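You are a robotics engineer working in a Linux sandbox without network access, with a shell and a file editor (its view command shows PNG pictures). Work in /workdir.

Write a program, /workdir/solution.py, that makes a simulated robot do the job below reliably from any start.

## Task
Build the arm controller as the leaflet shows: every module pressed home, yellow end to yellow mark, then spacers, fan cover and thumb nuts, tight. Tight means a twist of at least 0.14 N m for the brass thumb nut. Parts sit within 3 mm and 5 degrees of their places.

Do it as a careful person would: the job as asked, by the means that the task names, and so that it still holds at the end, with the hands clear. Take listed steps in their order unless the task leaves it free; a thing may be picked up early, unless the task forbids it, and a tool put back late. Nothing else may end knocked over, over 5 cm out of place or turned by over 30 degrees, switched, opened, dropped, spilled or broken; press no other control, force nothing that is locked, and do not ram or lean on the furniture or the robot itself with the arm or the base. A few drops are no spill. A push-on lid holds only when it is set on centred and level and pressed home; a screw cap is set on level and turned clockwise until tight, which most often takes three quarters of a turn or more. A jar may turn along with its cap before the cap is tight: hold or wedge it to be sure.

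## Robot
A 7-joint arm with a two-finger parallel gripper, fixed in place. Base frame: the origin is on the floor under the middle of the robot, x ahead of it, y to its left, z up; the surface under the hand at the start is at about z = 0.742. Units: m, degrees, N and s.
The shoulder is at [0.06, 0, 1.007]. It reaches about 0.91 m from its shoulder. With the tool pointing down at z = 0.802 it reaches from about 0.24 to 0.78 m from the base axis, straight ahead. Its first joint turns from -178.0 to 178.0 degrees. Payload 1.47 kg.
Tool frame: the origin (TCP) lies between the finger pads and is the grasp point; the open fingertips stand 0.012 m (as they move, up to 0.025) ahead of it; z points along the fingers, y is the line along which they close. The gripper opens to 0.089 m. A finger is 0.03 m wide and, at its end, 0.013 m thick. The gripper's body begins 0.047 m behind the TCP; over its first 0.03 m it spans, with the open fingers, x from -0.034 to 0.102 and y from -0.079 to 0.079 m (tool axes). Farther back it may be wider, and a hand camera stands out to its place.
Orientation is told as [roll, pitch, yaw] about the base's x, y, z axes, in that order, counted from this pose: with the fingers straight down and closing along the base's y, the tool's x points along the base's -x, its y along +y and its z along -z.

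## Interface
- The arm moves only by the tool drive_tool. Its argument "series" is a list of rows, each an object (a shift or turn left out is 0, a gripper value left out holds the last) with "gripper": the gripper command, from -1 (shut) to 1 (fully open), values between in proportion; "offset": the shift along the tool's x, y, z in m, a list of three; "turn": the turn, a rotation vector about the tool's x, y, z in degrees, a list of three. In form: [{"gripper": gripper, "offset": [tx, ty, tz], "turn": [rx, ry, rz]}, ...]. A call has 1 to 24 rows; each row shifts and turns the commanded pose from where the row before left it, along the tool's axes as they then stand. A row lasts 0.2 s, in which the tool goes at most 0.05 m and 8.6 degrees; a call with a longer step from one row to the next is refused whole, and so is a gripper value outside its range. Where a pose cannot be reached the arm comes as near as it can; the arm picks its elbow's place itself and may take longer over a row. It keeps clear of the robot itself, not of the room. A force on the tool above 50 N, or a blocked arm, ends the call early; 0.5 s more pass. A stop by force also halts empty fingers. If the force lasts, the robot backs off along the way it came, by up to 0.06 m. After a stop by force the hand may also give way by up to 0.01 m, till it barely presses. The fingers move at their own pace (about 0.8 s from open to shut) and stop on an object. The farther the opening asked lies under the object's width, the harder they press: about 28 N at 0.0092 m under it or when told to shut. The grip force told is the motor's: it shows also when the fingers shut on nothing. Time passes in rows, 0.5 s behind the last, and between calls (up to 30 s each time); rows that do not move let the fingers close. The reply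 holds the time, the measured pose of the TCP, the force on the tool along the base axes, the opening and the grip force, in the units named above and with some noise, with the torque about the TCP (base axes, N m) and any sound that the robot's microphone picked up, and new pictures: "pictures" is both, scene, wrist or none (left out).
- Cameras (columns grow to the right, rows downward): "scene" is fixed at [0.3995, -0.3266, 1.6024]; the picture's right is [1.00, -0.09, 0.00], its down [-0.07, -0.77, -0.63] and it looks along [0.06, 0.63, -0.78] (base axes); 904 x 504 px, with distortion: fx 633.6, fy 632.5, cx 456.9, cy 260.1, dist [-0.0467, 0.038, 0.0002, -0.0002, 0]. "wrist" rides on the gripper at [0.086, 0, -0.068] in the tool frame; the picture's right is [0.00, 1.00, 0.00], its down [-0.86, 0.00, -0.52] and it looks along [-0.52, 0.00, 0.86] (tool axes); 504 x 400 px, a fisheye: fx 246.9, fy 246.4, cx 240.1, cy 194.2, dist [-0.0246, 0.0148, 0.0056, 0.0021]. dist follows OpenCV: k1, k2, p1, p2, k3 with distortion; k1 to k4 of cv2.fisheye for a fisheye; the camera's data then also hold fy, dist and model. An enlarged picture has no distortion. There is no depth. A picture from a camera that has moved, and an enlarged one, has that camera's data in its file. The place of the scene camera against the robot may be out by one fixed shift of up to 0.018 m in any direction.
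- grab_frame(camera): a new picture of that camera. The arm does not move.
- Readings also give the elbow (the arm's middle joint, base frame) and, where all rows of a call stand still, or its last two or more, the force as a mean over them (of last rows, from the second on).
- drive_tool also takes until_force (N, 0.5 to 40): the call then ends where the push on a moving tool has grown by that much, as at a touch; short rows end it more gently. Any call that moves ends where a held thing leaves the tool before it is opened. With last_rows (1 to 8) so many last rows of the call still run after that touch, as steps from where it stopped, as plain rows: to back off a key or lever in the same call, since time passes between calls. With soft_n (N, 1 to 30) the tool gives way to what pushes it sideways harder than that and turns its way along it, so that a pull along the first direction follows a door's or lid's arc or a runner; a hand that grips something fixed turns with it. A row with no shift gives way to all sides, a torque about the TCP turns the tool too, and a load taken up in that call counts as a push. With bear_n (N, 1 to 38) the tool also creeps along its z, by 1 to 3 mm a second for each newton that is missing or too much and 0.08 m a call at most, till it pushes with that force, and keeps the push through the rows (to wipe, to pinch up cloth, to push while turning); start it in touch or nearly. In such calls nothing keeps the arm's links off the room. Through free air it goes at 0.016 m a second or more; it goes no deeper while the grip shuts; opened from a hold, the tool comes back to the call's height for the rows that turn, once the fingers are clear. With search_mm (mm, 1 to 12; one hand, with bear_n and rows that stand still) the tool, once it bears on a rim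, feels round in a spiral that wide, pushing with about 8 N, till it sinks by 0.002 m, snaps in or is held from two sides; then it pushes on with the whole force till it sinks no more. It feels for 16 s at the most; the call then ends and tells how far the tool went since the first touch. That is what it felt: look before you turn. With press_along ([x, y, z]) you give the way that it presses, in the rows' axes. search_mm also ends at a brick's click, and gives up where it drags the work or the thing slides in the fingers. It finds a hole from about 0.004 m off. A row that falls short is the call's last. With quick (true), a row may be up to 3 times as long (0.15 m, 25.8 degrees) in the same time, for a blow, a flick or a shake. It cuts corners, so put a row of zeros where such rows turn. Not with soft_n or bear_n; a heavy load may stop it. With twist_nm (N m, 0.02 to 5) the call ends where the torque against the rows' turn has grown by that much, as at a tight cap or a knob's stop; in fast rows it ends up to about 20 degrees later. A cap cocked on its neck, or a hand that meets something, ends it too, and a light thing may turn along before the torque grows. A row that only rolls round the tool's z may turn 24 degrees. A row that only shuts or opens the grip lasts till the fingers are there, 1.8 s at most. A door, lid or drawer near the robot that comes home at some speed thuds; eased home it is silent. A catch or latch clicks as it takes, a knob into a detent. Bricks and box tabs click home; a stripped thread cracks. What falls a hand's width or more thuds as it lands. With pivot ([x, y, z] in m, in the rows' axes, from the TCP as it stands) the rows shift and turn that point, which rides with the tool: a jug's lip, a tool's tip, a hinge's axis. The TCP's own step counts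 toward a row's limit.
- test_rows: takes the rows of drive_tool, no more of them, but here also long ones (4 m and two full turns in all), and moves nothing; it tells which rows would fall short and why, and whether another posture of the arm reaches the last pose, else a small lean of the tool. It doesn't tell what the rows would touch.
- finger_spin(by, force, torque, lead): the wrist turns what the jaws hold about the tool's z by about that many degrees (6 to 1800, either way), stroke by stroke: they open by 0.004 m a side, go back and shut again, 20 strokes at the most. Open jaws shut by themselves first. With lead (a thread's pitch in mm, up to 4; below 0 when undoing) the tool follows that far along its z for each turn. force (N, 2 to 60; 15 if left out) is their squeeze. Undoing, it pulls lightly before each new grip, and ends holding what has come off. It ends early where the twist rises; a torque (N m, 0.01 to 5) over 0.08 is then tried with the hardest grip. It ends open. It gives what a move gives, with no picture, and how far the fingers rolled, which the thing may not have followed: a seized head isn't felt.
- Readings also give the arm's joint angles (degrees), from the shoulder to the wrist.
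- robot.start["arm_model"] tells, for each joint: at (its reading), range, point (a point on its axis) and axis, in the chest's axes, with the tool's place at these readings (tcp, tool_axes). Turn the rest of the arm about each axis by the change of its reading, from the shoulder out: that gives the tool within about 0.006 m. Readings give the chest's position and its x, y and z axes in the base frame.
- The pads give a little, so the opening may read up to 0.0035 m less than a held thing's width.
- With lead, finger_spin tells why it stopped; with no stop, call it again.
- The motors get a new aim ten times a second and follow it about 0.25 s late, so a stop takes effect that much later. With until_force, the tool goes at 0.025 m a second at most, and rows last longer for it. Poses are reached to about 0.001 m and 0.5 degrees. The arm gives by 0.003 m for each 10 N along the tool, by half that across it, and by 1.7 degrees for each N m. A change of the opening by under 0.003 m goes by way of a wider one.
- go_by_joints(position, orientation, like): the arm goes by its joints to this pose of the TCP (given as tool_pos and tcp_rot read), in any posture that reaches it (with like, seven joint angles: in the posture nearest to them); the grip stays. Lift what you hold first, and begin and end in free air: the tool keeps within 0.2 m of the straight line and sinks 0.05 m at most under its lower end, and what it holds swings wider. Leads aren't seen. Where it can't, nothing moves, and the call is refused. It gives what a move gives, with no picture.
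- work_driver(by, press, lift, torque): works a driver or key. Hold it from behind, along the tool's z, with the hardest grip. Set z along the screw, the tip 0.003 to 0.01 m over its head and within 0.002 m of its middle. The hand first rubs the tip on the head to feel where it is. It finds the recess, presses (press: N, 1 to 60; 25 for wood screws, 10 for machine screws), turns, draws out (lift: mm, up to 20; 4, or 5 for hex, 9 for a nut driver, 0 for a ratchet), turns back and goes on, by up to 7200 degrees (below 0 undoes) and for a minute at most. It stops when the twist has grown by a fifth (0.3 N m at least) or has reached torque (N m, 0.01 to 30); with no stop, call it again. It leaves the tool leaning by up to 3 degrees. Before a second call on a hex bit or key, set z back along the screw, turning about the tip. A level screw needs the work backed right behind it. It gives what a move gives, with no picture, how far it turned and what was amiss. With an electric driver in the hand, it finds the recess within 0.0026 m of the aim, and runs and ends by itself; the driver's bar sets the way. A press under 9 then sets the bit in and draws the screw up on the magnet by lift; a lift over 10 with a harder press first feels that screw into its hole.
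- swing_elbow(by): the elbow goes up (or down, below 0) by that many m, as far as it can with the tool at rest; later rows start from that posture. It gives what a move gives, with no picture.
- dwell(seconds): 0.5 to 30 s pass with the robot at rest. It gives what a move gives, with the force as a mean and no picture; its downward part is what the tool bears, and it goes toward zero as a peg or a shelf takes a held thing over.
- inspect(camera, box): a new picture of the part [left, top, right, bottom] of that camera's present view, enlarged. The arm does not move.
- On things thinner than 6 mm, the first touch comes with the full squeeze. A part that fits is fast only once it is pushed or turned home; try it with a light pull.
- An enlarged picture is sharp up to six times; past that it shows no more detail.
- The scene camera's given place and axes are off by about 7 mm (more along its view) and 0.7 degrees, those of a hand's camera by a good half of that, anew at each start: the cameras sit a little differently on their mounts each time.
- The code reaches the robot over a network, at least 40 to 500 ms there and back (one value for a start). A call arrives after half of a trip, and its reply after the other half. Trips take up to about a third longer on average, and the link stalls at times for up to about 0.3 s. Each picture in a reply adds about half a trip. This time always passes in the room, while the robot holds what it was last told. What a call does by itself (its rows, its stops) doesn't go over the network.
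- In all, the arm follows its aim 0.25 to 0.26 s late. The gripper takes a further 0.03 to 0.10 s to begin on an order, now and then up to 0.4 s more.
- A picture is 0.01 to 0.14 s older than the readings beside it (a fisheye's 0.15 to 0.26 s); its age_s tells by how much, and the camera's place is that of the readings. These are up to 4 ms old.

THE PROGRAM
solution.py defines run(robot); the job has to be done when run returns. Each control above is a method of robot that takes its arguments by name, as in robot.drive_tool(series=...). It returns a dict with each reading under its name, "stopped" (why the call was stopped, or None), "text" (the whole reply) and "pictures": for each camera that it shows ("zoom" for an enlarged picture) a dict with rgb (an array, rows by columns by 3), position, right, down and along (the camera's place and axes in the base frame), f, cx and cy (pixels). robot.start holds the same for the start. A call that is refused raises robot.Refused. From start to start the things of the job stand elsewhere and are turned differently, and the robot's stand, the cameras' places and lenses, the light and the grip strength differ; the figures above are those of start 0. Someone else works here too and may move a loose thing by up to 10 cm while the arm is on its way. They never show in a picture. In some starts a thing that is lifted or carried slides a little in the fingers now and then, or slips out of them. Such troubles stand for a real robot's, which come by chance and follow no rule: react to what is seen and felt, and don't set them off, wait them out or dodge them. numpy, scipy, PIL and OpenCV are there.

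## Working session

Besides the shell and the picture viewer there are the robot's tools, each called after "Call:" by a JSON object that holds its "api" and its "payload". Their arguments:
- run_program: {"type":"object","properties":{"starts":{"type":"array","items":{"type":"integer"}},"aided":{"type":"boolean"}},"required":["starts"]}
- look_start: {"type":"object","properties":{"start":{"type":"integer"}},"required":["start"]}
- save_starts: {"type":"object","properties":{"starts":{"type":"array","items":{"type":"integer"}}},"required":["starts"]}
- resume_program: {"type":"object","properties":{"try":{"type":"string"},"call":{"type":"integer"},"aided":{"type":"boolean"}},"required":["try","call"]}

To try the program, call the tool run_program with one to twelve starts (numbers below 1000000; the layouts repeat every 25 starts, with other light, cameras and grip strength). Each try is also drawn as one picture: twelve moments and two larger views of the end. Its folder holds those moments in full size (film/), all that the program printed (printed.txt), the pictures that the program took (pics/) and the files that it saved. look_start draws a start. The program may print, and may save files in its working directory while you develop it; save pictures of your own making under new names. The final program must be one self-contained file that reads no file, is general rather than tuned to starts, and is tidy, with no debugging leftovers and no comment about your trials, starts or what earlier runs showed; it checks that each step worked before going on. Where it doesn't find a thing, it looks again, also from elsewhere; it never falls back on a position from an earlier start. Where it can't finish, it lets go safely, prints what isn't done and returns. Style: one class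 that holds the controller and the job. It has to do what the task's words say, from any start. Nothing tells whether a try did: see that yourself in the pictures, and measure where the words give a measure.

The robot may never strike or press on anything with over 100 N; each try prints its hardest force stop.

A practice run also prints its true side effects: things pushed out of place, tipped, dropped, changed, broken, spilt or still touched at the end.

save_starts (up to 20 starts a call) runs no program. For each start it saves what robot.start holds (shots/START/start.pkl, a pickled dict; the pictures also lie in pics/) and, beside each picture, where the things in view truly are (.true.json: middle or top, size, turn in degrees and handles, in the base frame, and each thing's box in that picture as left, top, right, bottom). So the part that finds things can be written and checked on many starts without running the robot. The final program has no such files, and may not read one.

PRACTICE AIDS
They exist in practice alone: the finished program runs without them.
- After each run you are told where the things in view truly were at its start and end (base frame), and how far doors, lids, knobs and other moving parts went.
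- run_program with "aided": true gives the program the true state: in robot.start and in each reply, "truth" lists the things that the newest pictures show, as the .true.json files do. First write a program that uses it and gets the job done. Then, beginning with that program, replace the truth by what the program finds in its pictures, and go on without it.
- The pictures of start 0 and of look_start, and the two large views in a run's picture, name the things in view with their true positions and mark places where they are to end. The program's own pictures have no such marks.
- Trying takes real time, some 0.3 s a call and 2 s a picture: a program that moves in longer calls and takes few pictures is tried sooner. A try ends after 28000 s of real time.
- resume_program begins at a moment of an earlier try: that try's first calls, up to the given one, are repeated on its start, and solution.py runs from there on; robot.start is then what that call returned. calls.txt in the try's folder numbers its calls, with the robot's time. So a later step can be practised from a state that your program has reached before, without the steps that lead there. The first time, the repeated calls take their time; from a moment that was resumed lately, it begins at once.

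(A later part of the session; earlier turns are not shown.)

View /workdir/tmp/m.png

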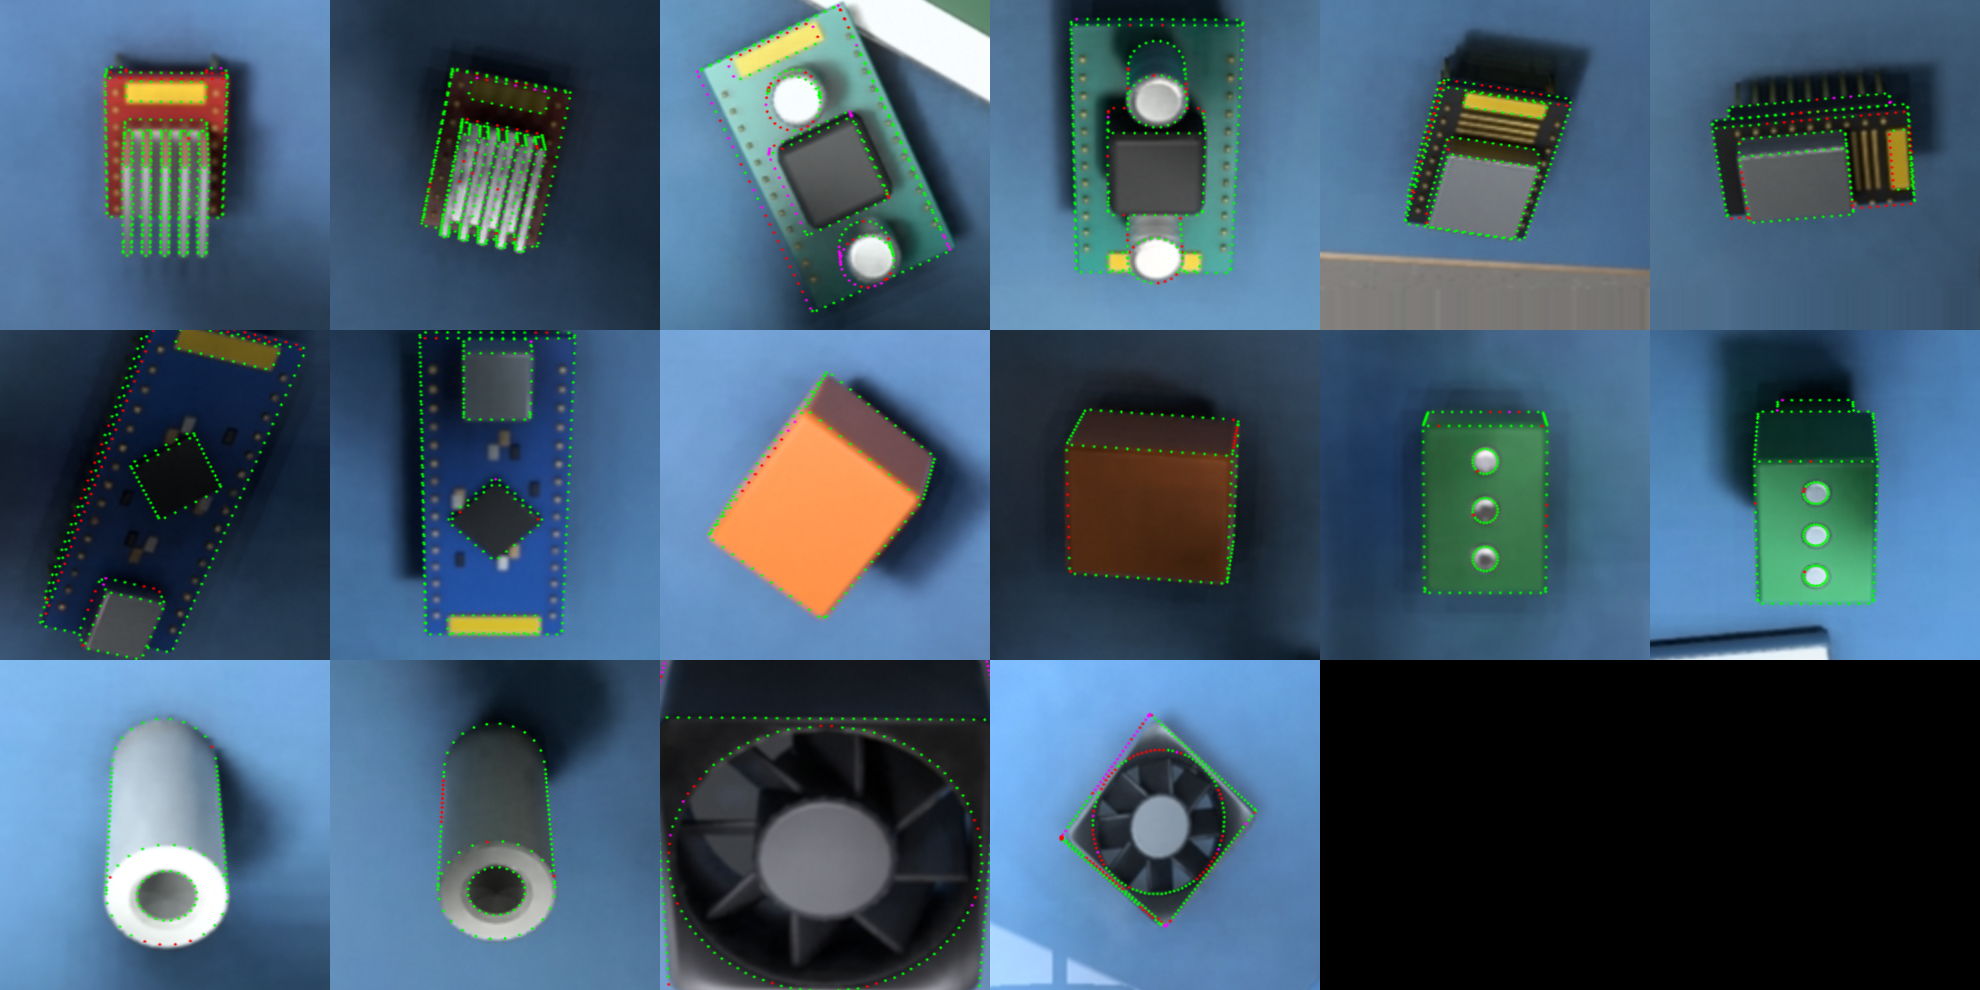

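```bash
cd /workdir; ls; ls dev dev/src tmp | head -150; cat dev/build.sh; cat dev/src/a_head.py dev/src/b_things.py
```

```text
dev
pics
runs
shots
solution.py
start0
tmp
dev:
__pycache__
base.py
board1.py
board2.py
build.sh
data.py
e1.py
e2.py
e3.py
e4.py
e5.py
e6.py
e7.py
e8.py
fit.py
kin.py
load.py
main.py
mont.py
parts1.py
pr.sh
src
trace.py

dev/src:
a_head.py
b_things.py
c_robot.py
d_fit.py

tmp:
a.png
b.png
cal.pkl
cal.py
dims.py
hand.py
lab.pkl
lab.py
lay.py
leaf.py
load.txt
m.png
m2.png
par1.pkl
par2.pkl
#!/bin/bash
cd /workdir/dev; cat src/*.py > main.py; wc -l main.py
"""Builds the arm controller: modules, spacers, fan cover and thumb nuts.

Lengths are in mm and angles in degrees. A pose is a 4 x 4 matrix in the base frame.
"""
from itertools import product
from types import SimpleNamespace as Record

import cv2
import numpy as np
from numpy.linalg import inv, norm
from scipy import ndimage
from scipy.spatial.transform import Rotation

X, Y, Z = np.eye(3)


# ---------------------------------------------------------------- geometry

def shift(x=0.0, y=0.0, z=0.0):
    pose = np.eye(4)
    pose[:3, 3] = x, y, z
    return pose


def turn(axis, angle):
    pose = np.eye(4)
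    pose[:3, :3] = cv2.Rodrigues(np.radians(angle) * np.asarray(axis, float))[0]
    return pose


def motion(step):
    """The pose for a shift and a rotation vector, given as six numbers."""
    return shift(*step[:3]) @ turn(step[3:], 1)


def difference(start, end):
    """The shift and rotation vector from one pose to another, in the axes of the first."""
    between = inv(start) @ end
    return np.r_[between[:3, 3], Rotation.from_matrix(between[:3, :3]).as_rotvec(degrees=True)]


def apply(pose, points):
    return np.asarray(points, float) @ pose[:3, :3].T + pose[:3, 3]


def wrap(angle):
    return (angle + 180) % 360 - 180


def heading(vector):
    return np.degrees(np.arctan2(vector[1], vector[0]))


def hand(yaw, tilt=0.0):
    """Fingers down and camera toward yaw; a positive tilt raises the camera's side."""
    return turn(Z, yaw) @ turn(X, 180) @ turn(Y, tilt)


def fingertip(gap):
    """How far the fingertips stand ahead of the TCP at this opening."""
    return np.sqrt(55 ** 2 - (gap / 2 - 8.5) ** 2) - 29.7


def prism(outline, low, high, colour):
    """An upright convex solid: its corners and the planes that bound it."""
    sides = np.roll(outline, -1, 0) - outline
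    normals = np.c_[sides[:, 1], -sides[:, 0]] / norm(sides, axis=1)[:, None]
    walls = np.c_[normals, np.zeros(len(outline)), -(normals * outline).sum(1)]
    corners = np.array([np.c_[outline, np.full(len(outline), z)] for z in (low, high)])
    return Record(corners=corners, planes=np.r_[walls, [[0, 0, 1, -high], [0, 0, -1, low]]],
                  low=low, high=high, colour=colour, round=len(outline) > 4)


def block(x, y, length, width, low, high, colour=None, angle=0):
    square = np.array([[1, 1], [-1, 1], [-1, -1], [1, -1]]) * [length / 2, width / 2]
    return prism(square @ turn(Z, angle)[:2, :2].T + [x, y], low, high, colour)


def rod(x, y, diameter, low, high, colour=None):
    angles = np.radians(np.arange(0, 360, 15))
    return prism(np.c_[np.cos(angles), np.sin(angles)] * diameter / 2 + [x, y], low, high, colour)


def region(pose, low, high):
    """The six planes of a box that spans low to high in the given frame."""
    planes = np.r_[np.c_[np.eye(3), -np.array(high, float)], np.c_[-np.eye(3), low]]
    return planes @ inv(pose)


def skin(low, high, spacing):
    """Points on the surface of a box."""
    axes = [np.linspace(a, b, int(np.ceil((b - a) / spacing)) + 1) for a, b in zip(low, high)]
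    points = np.array(list(product(*axes)))
    return points[((points == low) | (points == high)).any(1)]


def hidden(points, eye, bodies):
    """Which points are hidden from the eye by convex bodies, each given by its planes."""
    result = np.zeros(len(points), bool)
    for planes in bodies:
        start = points @ planes[:, :3].T + planes[:, 3] + 0.12
        slope = (eye - points) @ planes[:, :3].T + 1e-9
        crossing = -start / slope
        result |= np.where(slope > 0, crossing, 1).min(1) > np.where(slope < 0, crossing, 0).max(1)
    return result


# ---------------------------------------------------------------- the things of the job

def edges(solids, spacing):
    """Points along the solids' edges, their directions, and the two faces beside a rod's side lines."""
    lines = []
    for solid in solids:
        if solid.colour is None:
            continue
        (bottom, top), walls = solid.corners, solid.planes[:-2]
        for k in range(len(top)):
            lines.append((top[k - 1], top[k], np.zeros((2, 4))))
            if solid.high - solid.low > 0.5:
                lines.append((bottom[k - 1], bottom[k], np.zeros((2, 4))))
                lines.append((bottom[k], top[k], walls[[k - 1, k]] * solid.round))
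    samples = [(a + share * (b - a), (b - a) / norm(b - a), faces) for a, b, faces in lines
               for count in [max(1, int(norm(b - a) / spacing))] for share in (np.arange(count) + 0.5) / count]
    return [np.array(column) for column in zip(*samples)]


def kind(name, solids, turns=1, spacing=1.3, boxes=None, warm=False, **more):
    """A kind of thing. It looks the same in so many turns about its z; 0 stands for a round thing.

    The flat patches of a warm kind are known to be redder than what lies round them.
    """
    corners = np.concatenate([solid.corners.reshape(-1, 3) for solid in solids])
    low, high = corners.min(0), corners.max(0)
    boxes = boxes or [(low, high)]
    return Record(name=name, solids=solids, turns=turns, corners=corners, edges=edges(solids, spacing),
                  middle=(low + high) / 2, size=high - low, boxes=boxes, warm=warm,
                  skin=np.concatenate([skin(*box, max(high - low) / 8) for box in boxes]), **more)


def module(name, colour, length, breadth, pins, mark, fittings, **more):
    """A circuit board on two rows of pins, with its yellow end toward -x."""
    rows = [block(0, side * pins[1], pins[0], *row) for side in (-1, 1)
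            for row in ((0.6, 0, 6), (2.5, 6, 8.5, 'black'))]
    return kind(name, rows + [block(0, 0, length, breadth, 8.5, 10.1, colour),
                              block(mark[0], 0, 2.85, mark[1], 10.1, 10.2, 'yellow')] + fittings, **more)


def driver(colour, sink):
    fins = [block(2, 2.35 * k, 13, 1.04, 13, 22, sink) for k in range(-2, 3)]
    return module(f'{colour} driver', colour, 21, 15.6, (20.3, 6.35), (-8.5, 10),
                  [block(2, 0, 13, 10.4, 10.1, 13, sink)] + fins, width=10.4, hold=(2, 11.4))


RED, PURPLE = driver('red', 'metal'), driver('purple', 'purple')
POWER = module('teal power module', 'teal', 35.9, 20.5, (30.5, 8.93), (-16, 12.2),
               [block(0.9, 0, 11.7, 11.7, 10.1, 15.9, 'black'), rod(-9.7, 0, 7, 10.1, 18.8, 'metal'),
                rod(12.6, 0, 7, 10.1, 18.8, 'metal')], width=20.5, hold=(0, 7))
RADIO = module('black radio module', 'black', 28.5, 19.1, (25, 8.27), (-12.3, 12),
               [block(3.2, 0, 15.4, 14, 10.1, 13.6, 'metal')], width=19.1, hold=(0, 7))
PROCESSOR = module('blue processor', 'blue', 42.8, 18, (38.1, 7.62), (-19.65, 12),
                   [block(16.9, 0, 8.9, 7.7, 10.1, 13.5, 'metal'), block(-2.75, 0, 8.3, 8.3, 10.1, 11.2, 'black', 45)],
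                   width=18, hold=(0, 7))
RELAY = kind('orange relay', [block(0, side * 6, 15, 0.6, 0, 6) for side in (-1, 1)]
             + [block(0, 0, 18.8, 15.4, 6, 21.6, 'orange')], turns=2, width=15.4, hold=(0, 10))
PLUG = kind('green plug', [block(0, 0, 17.2, 10, 0, 6.8, 'green'), block(0, 0, 20.7, 14.7, 6.8, 20.6, 'green')]
            + [rod(x, 0, 3.7, 20.6, 20.7, 'metal') for x in (-6, 0, 6)], turns=2, width=14.7, hold=(0, 10))
SPACER = kind('spacer', [rod(0, 0, 14, 0, 32, 'white'), rod(0, 0, 7.5, 32, 32.05, 'white')],
              turns=0, width=14, hold=(0, 16))
NUT = kind('thumb nut', [rod(0, 0, 21.5, 0, 12, 'brass'), rod(0, 0, 6.4, 12, 12.05, 'brass')],
           turns=0, width=21.5, hold=(0, 3.5))
FAN = kind('fan cover', [block(0, 0, 40, 40, 3, 23, 'black')], turns=4, width=40, hold=(0, 7))

STUDS = [(-88, 58), (88, 58), (88, -58), (-88, -58)]
STUD_TOP = 41.5
BOARD_HEIGHT = 11.0
DRIVER_PLACES = [(RED, -51), (PURPLE, -17), (PURPLE, 17), (RED, 51)]
SOCKETS = [(u, 36, 21.65, 6.35) for _, u in DRIVER_PLACES] + [
    (-52, -3, 39.7, 7.62), (3, -3, 25.4, 8.27), (55, -3, 31.3, 8.93), (18, -43, 16.3, 6), (52, -43, 16.3, 6)]
MARKS = [(u - 13.3, 36) for _, u in DRIVER_PLACES] + [(-76.4, -3), (-14.25, -3), (34.4, -3)]
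BOARD = kind('board', [block(0, 0, 222.3, 150.4, -7.0, -6.9, 'white'), block(0, 0, 195.5, 135.5, -0.1, 0, 'green')]
             + [block(u, 50.5, 20.3, 7.15, 0, 0.05, part.name.split()[0]) for part, u in DRIVER_PLACES]
             + [block(u, v, 2.94, 14.2, 0, 0.05, 'yellow') for u, v in MARKS]
             + [block(u, v + side * row, length, 4.43, 0, 8, 'black') for u, v, length, row in SOCKETS for side in (-1, 1)]
             + [block(u, -43, 22.5, 14.7, 0, 8.3, 'green') for u in (-52, -18)]
             + [rod(u, v, 6, 0, STUD_TOP) for u, v in STUDS], spacing=3,
             boxes=[((-111, -75, -11), (111, 75, -7)), ((-98, -68, -7), (98, 68, 0)), ((-74, -52, 0), (72, 45, 8))]
             + [((u - 3, v - 3, 0), (u + 3, v + 3, STUD_TOP)) for u, v in STUDS])
MARKINGS = kind('board', [solid if solid.colour in ('white', 'red', 'yellow') else Record(**{**vars(solid), 'colour': None})
                          for solid in BOARD.solids], spacing=2, warm=True)

TABLE = 742.0
FULL_GAP = 89.0
FINGER = np.r_[skin((-16, 0, -42), (16, 13, 0), 4), skin((-12, 0, -72), (12, 32, -40), 8)]
HAND = np.concatenate([skin(low, high, 14) for low, high in (
    ((-7, -87, -92), (7, 87, -44)), ((-29, -52, -85), (31, 52, -47)), ((-37, -52, -155), (37, 52, -85)),
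    ((70, -14, -100), (110, 14, -60)), ((37, -8, -130), (80, 8, -95)), ((-58, -18, -121), (-33, 18, -83)),
    ((-38, -45, -300), (38, 45, -155)))])
```

```bash
cd /workdir; cat dev/src/c_robot.py dev/src/d_fit.py
```

```text
class Assembler:
    """The robot's controller and the job."""

    def __init__(self, robot):
        self.robot = robot
        start = robot.start
        model, chest = start['arm_model'], np.array(start['chest axes']).T
        origin = 1000 * np.array(start['chest position'])
        self.rest_joints, self.joint_range = np.array(model['at']), np.array(model['range'])
        self.joint_points = 1000 * np.array(model['point']) @ chest.T + origin
        self.joint_axes = np.array(model['axis']) @ chest.T
        self.joint_axes /= norm(self.joint_axes, axis=1)[:, None]
        self.rest_tool = shift(*(1000 * chest @ model['tcp'] + origin))
        self.rest_tool[:3, :3] = Rotation.from_matrix(chest @ np.array(model['tool_axes']).T).as_matrix()
        self.shoulder = self.joint_points[1]
        self.read(start)
        self.aim = self.tool
        self.fisheye = self.view(start['pictures']['wrist'])
        self.mount = inv(self.tool) @ self.fisheye.camera
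        self.table = TABLE
        self.board = None
        self.furniture = []
        self.parts = []
        self.fitted = []
        self.held = None

    # ------------------------------------------------------------ readings and plain moves

    def read(self, reply):
        self.tool = shift(*(1000 * np.array(reply['tool_pos'])))
        self.tool[:3, :3] = Rotation.from_euler('xyz', reply['tcp_rot'], degrees=True).as_matrix()
        self.tool = self.tool @ hand(180)
        self.gap = 1000 * reply['finger_gap']
        self.joints = np.array(reply['joint angles'])

    def call(self, name, **arguments):
        try:
            reply = getattr(self.robot, name)(**arguments)
        except self.robot.Refused as refusal:
            raise RuntimeError(f'{name} was refused: {refusal}') from None
        if 'tool_pos' in reply:
            self.read(reply)
        return reply

    def follow(self, poses, step=45.0, pause=0, **options):
        """Drives through the poses in straight lines; gives the reason if it was stopped."""
        rows, route = [], [self.aim]
        for goal in poses:
            start, whole = route[-1], difference(route[-1], goal)
            count = int(max(norm(whole[:3]) / step, norm(whole[3:]) / 8)) + 1
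            route += [start @ motion(whole * (k + 1) / count) for k in range(count)]
        for before, after in zip(route, route[1:]):
            row = difference(before, after)
            rows.append({'offset': (row[:3] / 1000).tolist(), 'turn': row[3:].tolist()})
        rows += [{}] * pause
        for first in range(0, len(rows), 24):
            reply = self.call('drive_tool', series=rows[first:first + 24], **options)
            self.aim = route[min(first + 24, len(route) - 1)]
            if reply['stopped'] or 'out of reach' in reply['text']:
                self.aim = self.tool
                return reply['stopped'] or 'out of reach'
        return None

    def move(self, *poses, **options):
        stop = self.follow(poses, **options)
        if stop:
            raise RuntimeError(f'a move ended early: {stop}')

    def grip(self, gap):
        self.call('drive_tool', series=[{'gripper': float(np.clip(gap / FULL_GAP * 2 - 1, -1, 1))}])

    def jump(self, joints, goal):
        """Goes to the pose by the joints."""
        angles = Rotation.from_matrix((goal @ inv(hand(180)))[:3, :3]).as_euler('xyz', degrees=True)
        reply = self.call('go_by_joints', position=(goal[:3, 3] / 1000).tolist(),
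                          orientation=angles.tolist(), like=joints.tolist())
        self.aim = self.tool if reply['stopped'] else goal
        if reply['stopped']:
            raise RuntimeError(f'a move ended early: {reply["stopped"]}')

    # ------------------------------------------------------------ reach and clearance

    def forward(self, joints):
        """The tool's pose at these joint angles, with a point and the axis of each joint."""
        pose, points, axes = np.eye(4), [], []
        for point, axis, angle in zip(self.joint_points, self.joint_axes, joints - self.rest_joints):
            points.append(apply(pose, point))
            axes.append(pose[:3, :3] @ axis)
            link = turn(axis, angle)
            link[:3, 3] = point - link[:3, :3] @ point
            pose = pose @ link
        return pose @ self.rest_tool, np.array(points), np.array(axes)

    def posture(self, goal, near=None):
        """Joint angles, elbow up and well inside their range, that reach the pose, or None."""
        wrist = apply(goal, [0, 0, -290]) - self.shoulder
        if norm(wrist) > 730:
            return None
        if near is None:
            joints = np.array([heading(wrist), 25, 0, 105, 0, 50, 0])
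            between = inv(self.forward(joints)[0]) @ goal
            joints[6] = heading([between[0, 0] + between[1, 1], between[1, 0] - between[0, 1]])
        else:
            joints = near.copy()
        ease = np.array([1, 1, 0.25, 1, 0.6, 1, 1])
        for _ in range(25):
            pose, points, axes = self.forward(joints)
            miss = difference(pose, goal)
            error = np.r_[pose[:3, :3] @ miss[:3], pose[:3, :3] @ miss[3:] * 5]
            if norm(error) < 0.3:
                inside = (joints > self.joint_range[:, 0] + 12) & (joints < self.joint_range[:, 1] - 12)
                return joints if inside.all() and joints[3] > 32 else None
            slopes = np.r_[np.radians(np.cross(axes, pose[:3, 3] - points).T), 5 * axes.T] * ease
            change = ease * (slopes.T @ np.linalg.solve(slopes @ slopes.T + 0.01 * np.eye(6), error))
            joints += change / max(1, np.abs(change).max() / 25)
        return None

    def obstacles(self, without=None):
        """The planes of all that is known to stand about."""
        things = [thing for thing in self.parts + self.fitted if thing is not without]
        boxes = [region(thing.pose, *box) for thing in things for box in thing.kind.boxes]
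        if self.board is not None:
            boxes += [region(self.board, *box) for box in BOARD.boxes]
        column = region(shift(*self.shoulder), (-90, -90, -400), (90, 90, 100))
        table = region(shift(z=self.table), (-2000, -2000, -500), (2000, 2000, 0))
        return np.array(boxes + self.furniture + [column, table])

    def clearance(self, tool, gap, obstacles, load=None):
        """The least distance from the hand, and the points it carries, to the obstacles."""
        finger = FINGER + [0, gap / 2, fingertip(gap)]
        points = [HAND, finger, finger * [1, -1, 1]] + ([] if load is None else [load])
        points = apply(tool, np.concatenate(points))
        low, high = points.min(0), points.max(0)
        normals, offsets = obstacles[..., :3], obstacles[..., 3]
        least = (normals @ (low + high) / 2 - np.abs(normals) @ (high - low) / 2 + offsets).max(1)
        near = least < 30
        if not near.any():
            return 30.0
        return min(30.0, (normals[near] @ points.T + offsets[near][..., None]).max(1).min())

    def passable(self, start, end, obstacles, load, margin):
        """Whether the straight way between two postures keeps the margin from all obstacles."""
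        for share in np.linspace(0, 1, int(np.abs(end - start).max() / 3) + 2)[1:]:
            tool = self.forward(start + share * (end - start))[0]
            if self.clearance(tool, self.gap, obstacles, load) < margin:
                return False
        return True

    def route(self, goal):
        """Postures that lead from here to the goal round the leaflet and over the work."""
        start, end = self.joints, self.posture(goal)
        if end is None:
            raise RuntimeError('a pose is out of reach')
        load = None if self.held is None else apply(self.held.grip, self.held.kind.skin)
        obstacles = self.obstacles()
        margin = min(12, *(self.clearance(pose, self.gap, obstacles, load) - 3 for pose in (self.tool, goal)))

        def aside(joints, rise, inward):
            pose = self.forward(joints)[0]
            way = (self.shoulder - pose[:3, 3]) * [1, 1, 0]
            return self.posture(shift(*(way / norm(way) * inward + Z * rise)) @ pose, joints)

        detours = [(0, 0), (25, 0), (60, 0), (30, 60), (100, 60), (60, 130), (140, 130), (100, 220), (220, 100)]
        for detour in detours:
            middle, first, last = (aside(joints, *detour) for joints in ((start + end) / 2, start, end))
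            for stops in [[middle], [first], [last], [first, last]] if any(detour) else [[]]:
                way = [start] + stops + [end]
                if all(stop is not None for stop in stops) and all(
                        self.passable(a, b, obstacles, load, margin) for a, b in zip(way, way[1:])):
                    return way
        raise RuntimeError('no free way was found')

    def travel(self, goal):
        """Takes the hand to a pose in free air, gently if it holds a part."""
        way = self.route(goal)
        if self.held is None:
            for joints in way[1:-1]:
                self.jump(joints, self.forward(joints)[0])
            self.jump(way[-1], goal)
            return
        poses = [self.forward(a + share * (b - a))[0] for a, b in zip(way, way[1:])
                 for share in np.linspace(0, 1, int(np.abs(b - a).max() / 15) + 2)[1:]]
        self.move(*poses[:-1], goal, step=40)

    # ------------------------------------------------------------ pictures

    @staticmethod
    def view(picture):
        camera = shift(*(1000 * np.array(picture['position'])))
        axes = np.array([picture['right'], picture['down'], picture['along']]).T
        camera[:3, :3] = Rotation.from_matrix(axes).as_matrix()
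        return Record(rgb=picture['rgb'], camera=camera, model=picture.get('model'), dist=picture.get('dist'),
                      focal=np.array([picture['f'], picture.get('fy', picture['f'])]),
                      centre=np.array([picture['cx'], picture['cy']]), tool=None, gap=None)

    @staticmethod
    def project(view, points, camera=None):
        """The pixels at which base-frame points appear."""
        local = apply(inv(view.camera if camera is None else camera), points)
        plane = local[..., :2] / np.maximum(local[..., 2:], 1e-3)
        if view.dist is not None:
            radius = np.maximum(norm(plane, axis=-1, keepdims=True), 1e-9)
            if view.model == 'fisheye':
                angle = np.arctan(radius)
                plane = plane * angle / radius * np.polyval([*view.dist[::-1], 1], angle ** 2)
            else:
                plane = plane * np.polyval([view.dist[1], view.dist[0], 1], radius ** 2)
        return plane * view.focal + view.centre

    def look(self, point=None, span=None, settle=True):
        """A picture from the hand at rest: all it sees, or a patch that wide round a point."""
        if settle:
            self.call('dwell', seconds=0.5)
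        camera = self.tool @ self.mount
        if point is None:
            picture = self.call('grab_frame', camera='wrist')['pictures']['wrist']
        else:
            half = max(42, self.fisheye.focal[0] * np.arctan(span / 2 / norm(point - camera[:3, 3])))
            middle = self.project(self.fisheye, point, camera)
            box = np.clip([middle - half, middle + half], 0, self.fisheye.rgb.shape[1::-1])
            picture = self.call('inspect', camera='wrist', box=box.astype(int).ravel().tolist())['pictures']['zoom']
        view = self.view(picture)
        view.tool, view.gap, view.camera = self.tool, self.gap, camera
        return view

    def facing(self, point, distance, yaw, tilt, off):
        """The pose whose camera sees the point at that distance, so many degrees off the tool's z."""
        sight = self.mount[:3, 3] + distance * turn(Y, -off)[:3, 2]
        return shift(*point) @ hand(yaw, tilt) @ shift(*-sight)

    def go_and_look(self, point, distance, span, sides=(0, 45, -45, 90, -90), tilts=(10, 25, 40, -10), off=12):
        """Looks at the point from the first free place that has a clear sight of it."""
        obstacles = self.obstacles()
        outward = heading(point - self.shoulder)
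        for tilt, side in product(tilts, sides):
            pose = self.facing(point, distance, outward + side, tilt, off)
            if (self.clearance(pose, self.gap, obstacles) > 15 and self.posture(pose) is not None
                    and not hidden(point[None], (pose @ self.mount)[:3, 3], self.furniture)[0]):
                self.travel(pose)
                return self.look(point, span)
        return None

    # ------------------------------------------------------------ fitting a shape to edges

    @staticmethod
    def fingers(view):
        """The fingers as bodies that may hide things in a picture from the hand."""
        if view.tool is None:
            return []
        inner, tip = view.gap / 2, fingertip(view.gap)
        return [region(view.tool @ turn(Z, side), *box) for side in (0, 180)
                for box in (((-17, inner - 0.3, tip - 42), (17, inner + 14, tip + 1)),
                            ((-15, inner, tip - 75), (15, inner + 32, tip - 38)))]

    def find_edges(self, view, camera, shape, pose, reach):
        """For each visible edge point of the shape, the nearest edge in the picture and its weight."""
        points, directions, faces = shape.edges
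        eye = apply(inv(pose), camera[:3, 3])
        seen = (faces @ np.r_[eye, 1]).prod(1) <= 0
        bodies = [solid.planes for solid in shape.solids if solid.colour or solid.high > 6]
        seen[seen] = ~hidden(points[seen], eye, bodies + [planes @ pose for planes in self.fingers(view)])
        pixels = self.project(view, apply(pose, points), camera)
        seen &= ((pixels > 6) & (pixels < np.array(view.rgb.shape[1::-1]) - 7)).all(1)
        points, pixels = points[seen], pixels[seen]
        along = self.project(view, apply(pose, points + directions[seen]), camera) - pixels
        along /= np.maximum(norm(along, axis=1, keepdims=True), 1e-9)
        across = along[:, ::-1] * [1, -1]
        if len(points) == 0:
            return points, pixels, across, np.zeros(0)
        if not hasattr(view, 'tones'):
            view.tones = np.sqrt(view.rgb.astype(np.float32) / 255 + 0.02)
        offsets = np.arange(-reach - 2, reach + 2.01, 0.5)
        line = pixels[:, None] + offsets[:, None] * across[:, None]
        profile = np.mean([cv2.remap(view.tones, (line + k * along[:, None]).astype(np.float32), None,
                                     cv2.INTER_LINEAR, borderMode=cv2.BORDER_REPLICATE) for k in (-2, 0, 2)], 0)
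        slope = 2 * ndimage.gaussian_filter1d(profile, 1.6, axis=1, order=1)
        slope = np.maximum(slope[..., 0] - slope[..., 2], 0) if shape.warm else norm(slope, axis=2)
        peaks = slope * (slope >= np.roll(slope, 1, 1)) * (slope > np.roll(slope, -1, 1)) * (abs(offsets) <= reach)
        best = (np.minimum(peaks, 0.04) * np.exp(-1.4 * (offsets / reach) ** 2)).argmax(1).clip(1, len(offsets) - 2)
        before, peak, after = (slope[np.arange(len(best)), best + k] for k in (-1, 0, 1))
        offset = offsets[best] + (0.25 * (before - after) / np.minimum(before - 2 * peak + after, -1e-9)).clip(-0.5, 0.5)
        weights = ((peaks[np.arange(len(best)), best] - 0.005) / 0.015).clip(0, 1)
        return points, pixels + offset[:, None] * across, across, weights

    def fit(self, views, shape, pose, spread, reaches=(1.5, 1.0, 0.6, 0.4), frame=None):
        """Moves the shape until its edges meet those in the pictures.

        The spread tells how far it may shift and turn in the frame's axes; six more numbers free
        the camera's mount too. Gives the pose, the mount's correction and the share of edges met.
        """
        middle = apply(pose, shape.middle)
        frame = shift(*middle) if frame is None else frame
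        local = inv(frame) @ pose
        scales = [view.focal[0] / norm(view.camera[:3, 3] - middle) for view in views]
        stiffness = np.diag(1 / np.array(spread, float) ** 2)
        state, quality = np.zeros(len(spread)), 0.0

        def placed(state):
            return frame @ motion(state[:6]) @ local, motion(state[6:]) if len(state) > 6 else np.eye(4)

        def misses(state, found):
            where, mount = placed(state)
            return np.concatenate([((self.project(view, apply(where, points), view.camera @ mount) - pixels) * across).sum(1)
                                   for view, (points, pixels, across, _) in zip(views, found)])

        for reach in reaches:
            where, mount = placed(state)
            spans = [max(2.0, reach * scale) for scale in scales]
            found = [self.find_edges(view, view.camera @ mount, shape, where, span) for view, span in zip(views, spans)]
            weights = np.concatenate([entry[3] for entry in found])
            if len(weights) < 10:
                return pose, np.eye(4), 0.0
            spans = np.repeat(spans, [len(entry[3]) for entry in found])
            miss = misses(state, found)
            slopes = np.array([misses(state + 0.01 * unit, found) - miss for unit in np.eye(len(state))]).T / 0.01
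            change = np.zeros(len(state))
            for softness in (1, 0.7, 0.5, 0.35, 0.3, 0.3):
                trust = weights / (1 + ((miss + slopes @ change) / (softness * spans)) ** 2) ** 2
                change = -np.linalg.solve(slopes.T @ (slopes * trust[:, None]) + stiffness,
                                          slopes.T @ (trust * miss) + stiffness @ state)
            state += change
            quality = np.mean(weights * (abs(miss + slopes @ change) < 0.55 * spans))
        return *placed(state), quality
```

```bash
cd /workdir; cat dev/e8.py dev/data.py dev/trace.py tmp/cal.py tmp/lab.py
```

```text
import os; os.environ['OMP_NUM_THREADS']=os.environ['OPENBLAS_NUM_THREADS']='1'
import sys; sys.path.insert(0,'/workdir/dev')
from main import *
from trace import Trace
import pickle, base
def run(robot):
    tr=Trace(robot); a=Assembler(tr); V=[]
    def keep(v,tag,**k):
        if v is None: tr.note('no view',tag); return
        e=tr.log[-1]; V.append(dict(vars(v),tag=tag,truth=e.get('truth'),given=list(e['pictures'].values())[0],rgb=cv2.imencode('.png',v.rgb)[1],**k))
    p=robot.start['pictures']['scene']; T=robot.start['truth']
    hsv=cv2.cvtColor(p['rgb'],cv2.COLOR_RGB2HSV); m=((hsv[...,0]>55)&(hsv[...,0]<88)&(hsv[...,1]>110)).astype(np.uint8); m=cv2.morphologyEx(m,cv2.MORPH_CLOSE,np.ones((3,3)))
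    n,l,ss,_=cv2.connectedComponentsWithStats(m); yy,xx=np.nonzero(l==1+ss[1:,4].argmax()); q=base.onplane(p,np.c_[xx,yy],.7526); (cx,cy),(w,h),y=cv2.minAreaRect((q[:,:2]*1e3).astype(np.float32))
    if w<h: y+=90
    if np.dot([-np.sin(np.radians(y)),np.cos(np.radians(y))],[cx,cy])<0: y+=180
    B=a.board=shift(cx,cy,752.6)@turn(Z,y); c=B[:3,3]
    L=B@shift(0,160,-10)
    a.furniture=[region(L@turn(X,-30),(-270,0,0),(250,300,320)),region(B,(-900,350,-50),(900,600,900)),region(L@turn(X,-30),(-900,0,0),(-370,300,320))]
    try:
        out=heading(c-a.shoulder)
        a.travel(a.facing(c,380,out,25,25)); keep(a.look(),'overview',board=B); keep(a.look(c,330,False),'board')
        for yaw,tilt,d,off,span in ((y,0,170,28,130),(y+180,0,170,28,130),(y+90,40,170,28,130),(y+90,0,260,15,240)):
            a.travel(a.facing(c,d,yaw,tilt,off)); keep(a.look(c,span),'calib')
        for u,v in ((-270,280),(-270,100),(-270,-80),(-90,-80),(-90,100),(90,100),(90,-80),(270,-80),(270,100),(270,280)):
            try: keep(a.go_and_look(apply(B,[u*(1.1 if v>200 else 1),v,0]),330,260),'tile',uv=(u,v))
            except RuntimeError as e: tr.note(e)
            if v==280 or (u,v)==(-90,100): keep(a.look(settle=False),'wide')
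        a.grip(40)
        spots=[(t['name'],1000*np.array(t['centre']),t.get('yaw',0)) for t in T]
        for d in [d for d in V if d['tag']=='tile'][::3]:
            v=Record(**d); im=cv2.imdecode(d['rgb'],1); h=cv2.cvtColor(im,cv2.COLOR_RGB2HSV); m=((h[...,0]>15)&(h[...,0]<32)&(h[...,1]>110)).astype(np.uint8)
            n,l,ss,cen=cv2.connectedComponentsWithStats(m)
            for s,ce in zip(ss[1:],cen[1:]):
                if 900<s[4]<2600 and .7<s[2]/s[3]<1.4:
                    r=v.camera[:3,:3]@np.r_[(ce-v.centre)/v.focal,1]; P=v.camera[:3,3]+r*(750-v.camera[2,3])/r[2]
                    if all(norm(P-x[1])>20 for x in spots): spots.append(('nut',P,0))
        spots.sort(key=lambda s:heading(s[1]-c))
        for i,(name,P,yaw) in enumerate(spots):
            o=heading(P-a.shoulder); side=wrap(yaw-o+(180 if i%2 else 0)); side=side if abs(side)<140 else wrap(side+180)
            try: keep(a.go_and_look(P,170,120,sides=(side,0,45,-45),tilts=(0,20,40),off=30),'hover',name=name,at=P)
            except RuntimeError as e: tr.note(name,e)
    finally:
        pickle.dump(dict(views=V,mount=a.mount,board=B,truth=T,scene=p),open('views.pkl','wb')); tr.save()
import sys; sys.path.insert(0,'/workdir/dev')
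import pickle,glob,cv2,numpy as np
from types import SimpleNamespace as Record
np.set_printoptions(precision=2,suppress=True,linewidth=170)
def load(run):
    D=pickle.load(open(f'{run}/views.pkl','rb')); D['views']=[Record(**dict(v,rgb=cv2.imdecode(v['rgb'],1))) for v in D['views']]; D['start']=int(run.split('start')[1]); return D
def sheet(ims,cols,name='/workdir/tmp/m.png',size=None):
    if size: ims=[cv2.resize(i,None,fx=size/max(i.shape[:2]),fy=size/max(i.shape[:2]),interpolation=cv2.INTER_AREA) for i in ims]
    h=max(i.shape[0] for i in ims); w=max(i.shape[1] for i in ims); out=np.zeros((-(-len(ims)//cols)*h,cols*w,3),np.uint8)
    for k,i in enumerate(ims): out[k//cols*h:k//cols*h+i.shape[0],k%cols*w:k%cols*w+i.shape[1]]=i
    cv2.imwrite(name,out[...,::-1])
from main import *
def asm(D):
    st=pickle.load(open(f'/workdir/shots/{D["start"]%25}/start.pkl','rb')); a=Assembler(Record(start=st)); a.mount=D['mount']; return a
def draw(a,v,shape,pose,im=None,k=1):
    im=cv2.resize(v.rgb,None,fx=k,fy=k) if im is None else im
    P,px,ac,w=a.find_edges(v,v.camera,shape,pose,2.5); uv=a.project(v,apply(pose,P))
    for p,q,ww in zip(uv,px,w): cv2.circle(im,tuple((((p+.5)*k-.5)*8).astype(int)),6,(0,255,0) if ww>.3 and norm(p-q)<1.2 else (255,0,0) if ww>.3 else (255,0,255),-1,cv2.LINE_AA,3)
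    return im
RUNS=sorted(glob.glob('/workdir/runs/01[12]_*'))
def calibrated(r):
    D=load(r); a=asm(D); B,M=pickle.load(open('/workdir/tmp/cal.pkl','rb'))[r]; a.mount=a.mount@M; a.board=B; a.table=742.
    for v in D['views']: v.camera=v.camera@M
    return D,a
def kind_of(name):
    for k,K in (('red d',RED),('purple d',PURPLE),('teal p',POWER),('black r',RADIO),('blue p',PROCESSOR),('relay',RELAY),('terminal',PLUG),('spacer',SPACER),('thumb',NUT),('fan c',FAN)):
        if k in name: return K
def truths(v):
    return [(K,shift(t['centre'][0]*1e3,t['centre'][1]*1e3,742)@turn(Z,t.get('yaw',0)),t) for t in v.truth or [] for K in [kind_of(t['name'])] if K]
"""Development wrapper: records each call of the program."""
import pickle, time, re, numpy as np
SKIP=('t','tool_pos','tcp_rot','wrist_force','moment','finger_gap','gripper_force','joint angles','elbow','chest position','chest axes',"joints allow a turn about the tool's z of",'stopped')
class Trace:
    def __init__(s,robot):
        s.r=robot; s.start=robot.start; s.Refused=robot.Refused; s.log=[]; s.f=open('trace.txt','w',buffering=1); s.t0=time.time(); s.cpu=time.process_time(); s.tag=''
    def note(s,*a): print('#',*a,file=s.f)
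    def __getattr__(s,name):
        def f(**kw):
            cpu=time.process_time()-s.cpu
            try: r=getattr(s.r,name)(**kw)
            except s.Refused as e: s.note('refused',name,e); raise
            e={k:v for k,v in r.items() if k!='pictures'}
            e['pictures']={c:{k:v for k,v in p.items() if k!='rgb'} for c,p in (r.get('pictures') or {}).items()}
            e.update(name=name,kw=kw,tag=s.tag); s.log.append(e)
            o=' '.join(f'{k}={v if k!="series" else len(v)}' for k,v in kw.items() if k not in('position','orientation','like','seconds','camera'))
            if 'series' in kw and 'gripper' in kw['series'][0]: o+=' g=%.1f'%((kw['series'][0]['gripper']+1)*44.5)
            line=f'{len(s.log)} {name.replace("drive_tool","drive")} {o}'
            if 'tool_pos' in r:
                ex=[l[:90] for l in r['text'].split('\n') if l.split(':')[0] not in SKIP and not l.startswith('stopped') and (not l.startswith('mean force') or max(map(abs,eval(l[11:])))>1.2)]
                line+=f" t{r['t']} {[round(v*1e3,1) for v in r['tool_pos']]} {r['tcp_rot']} gap {r['finger_gap']*1e3:.1f}"
                if np.abs(r['wrist_force']).max()>2: line+=f" F{r['wrist_force']}"
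                if abs(r['moment'][2])>.07: line+=f" Mz{r['moment'][2]}"
                if r['stopped']: line+=' STOP '+re.sub(r'; the commanded.*','',r['stopped'])[:100]
                if ex: line+=' '+str(ex)
            if cpu>1: line+=f' cpu{cpu:.1f}'
            print(line,file=s.f); s.cpu=time.process_time()
            return r
        return f
    def save(s): pickle.dump(s.log,open('log.pkl','wb')); s.note('real',round(time.time()-s.t0),'cpu',round(time.process_time()))
import sys; sys.path.insert(0,'/workdir/dev')
from data import *
import time
out={}
for r in RUNS:
    D=load(r); a=asm(D); V=D['views']; t=time.time()
    v=V[1]; hsv=cv2.cvtColor(v.rgb,cv2.COLOR_RGB2HSV); m=((hsv[...,0]>50)&(hsv[...,0]<92)&(hsv[...,1]>25)).astype(np.uint8); m=cv2.morphologyEx(m,cv2.MORPH_OPEN,np.ones((3,3)))
    n,l,ss,_=cv2.connectedComponentsWithStats(m); yy,xx=np.nonzero(l==1+ss[1:,4].argmax()); d=np.c_[(np.c_[xx,yy]-v.centre)/v.focal,np.ones(len(xx))]@v.camera[:3,:3].T; q=v.camera[:3,3]+d*((752.6-v.camera[2,3])/d[:,2:])
    (cx,cy),(w,h),y=cv2.minAreaRect(q[:,:2].astype(np.float32)); y0=heading(D['board'][:,0]); y=y0+(y-y0+45)%90-45
    B=shift(cx,cy,752.6)@turn(Z,y)
    B,_,q0=a.fit([v],MARKINGS,B,(20,20,5,1,1,5),(12,8,5,3,2,1))
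    C=[v]+[v for v in V if v.tag=='calib']
    B,M0,q1=a.fit(C,MARKINGS,B,(10,10,10,.01,.01,3,4,4,6,.7,.7,.7),(12,8,5,3,2,1,.6))
    for c in V: c.camera=c.camera@M0
    B2,M,q=a.fit(C,BOARD,B,(10,10,10,.01,.01,3,4,4,4,.7,.7,.7),(.8,.6,.4,.4))
    for c in V: c.camera=c.camera@M
    each=[a.fit([c],BOARD,B2,(.01,)*6,(.4,)) for c in C]; dM=M; M=M0@M
    res=[difference(B2,a.fit([c],BOARD,B2,(5,5,3,.01,.01,1),(.6,.4))[0])[[0,1,2,5]] for c in C]
    bias=np.array([1000*np.array(c.given['position'])-(c.tool@D['mount'])[:3,3] for c in V])
    print(D['start'],'q %.2f %.2f %.2f'%(q0,q1,q),np.round([e[2] for e in each],2),B2[:3,3],'%.2f'%heading(B2[:,0]),difference(np.eye(4),M),'res',np.abs(res).max(0),'%.1fs'%(time.time()-t))
    out[r]=(B2,M)
pickle.dump(out,open('/workdir/tmp/cal.pkl','wb'))
import sys; sys.path.insert(0,'/workdir/dev')
from data import *
L=[]
for r in RUNS:
    D,a=calibrated(r)
    for i,v in enumerate(D['views']):
        if v.tag not in('hover','tile'): continue
        for K,T,t in truths(v):
            if K is SPACER and t['centre'][2]<.755: continue
            px=a.project(v,apply(T,K.corners)); H,W=v.rgb.shape[:2]
            if (px<8).any() or (px>[W-8,H-8]).any() or hidden(apply(T,K.corners),v.camera[:3,3],a.fingers(v)).any(): continue
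            T2,_,q=a.fit([v],K,T,(1,1,.01,.01,.01,2),(.8,.6,.4,.4))
            L.append(dict(run=r,i=i,tag=v.tag,kind=K.name,T=T2,T0=T,q=q))
pickle.dump(L,open('/workdir/tmp/lab.pkl','wb'))
for n in sorted({l['kind'] for l in L}):
  for tag in('hover','tile'):
    S=[l for l in L if l['kind']==n and l['tag']==tag]; d=np.array([difference(l['T0'],l['T'])[[0,1,5]] for l in S]); q=np.array([l['q'] for l in S])
    print(n,tag,len(S),'q',np.percentile(q,[5,50]),'mean',d.mean(0),'sd',d.std(0),'max',np.abs(d).max(0))
```

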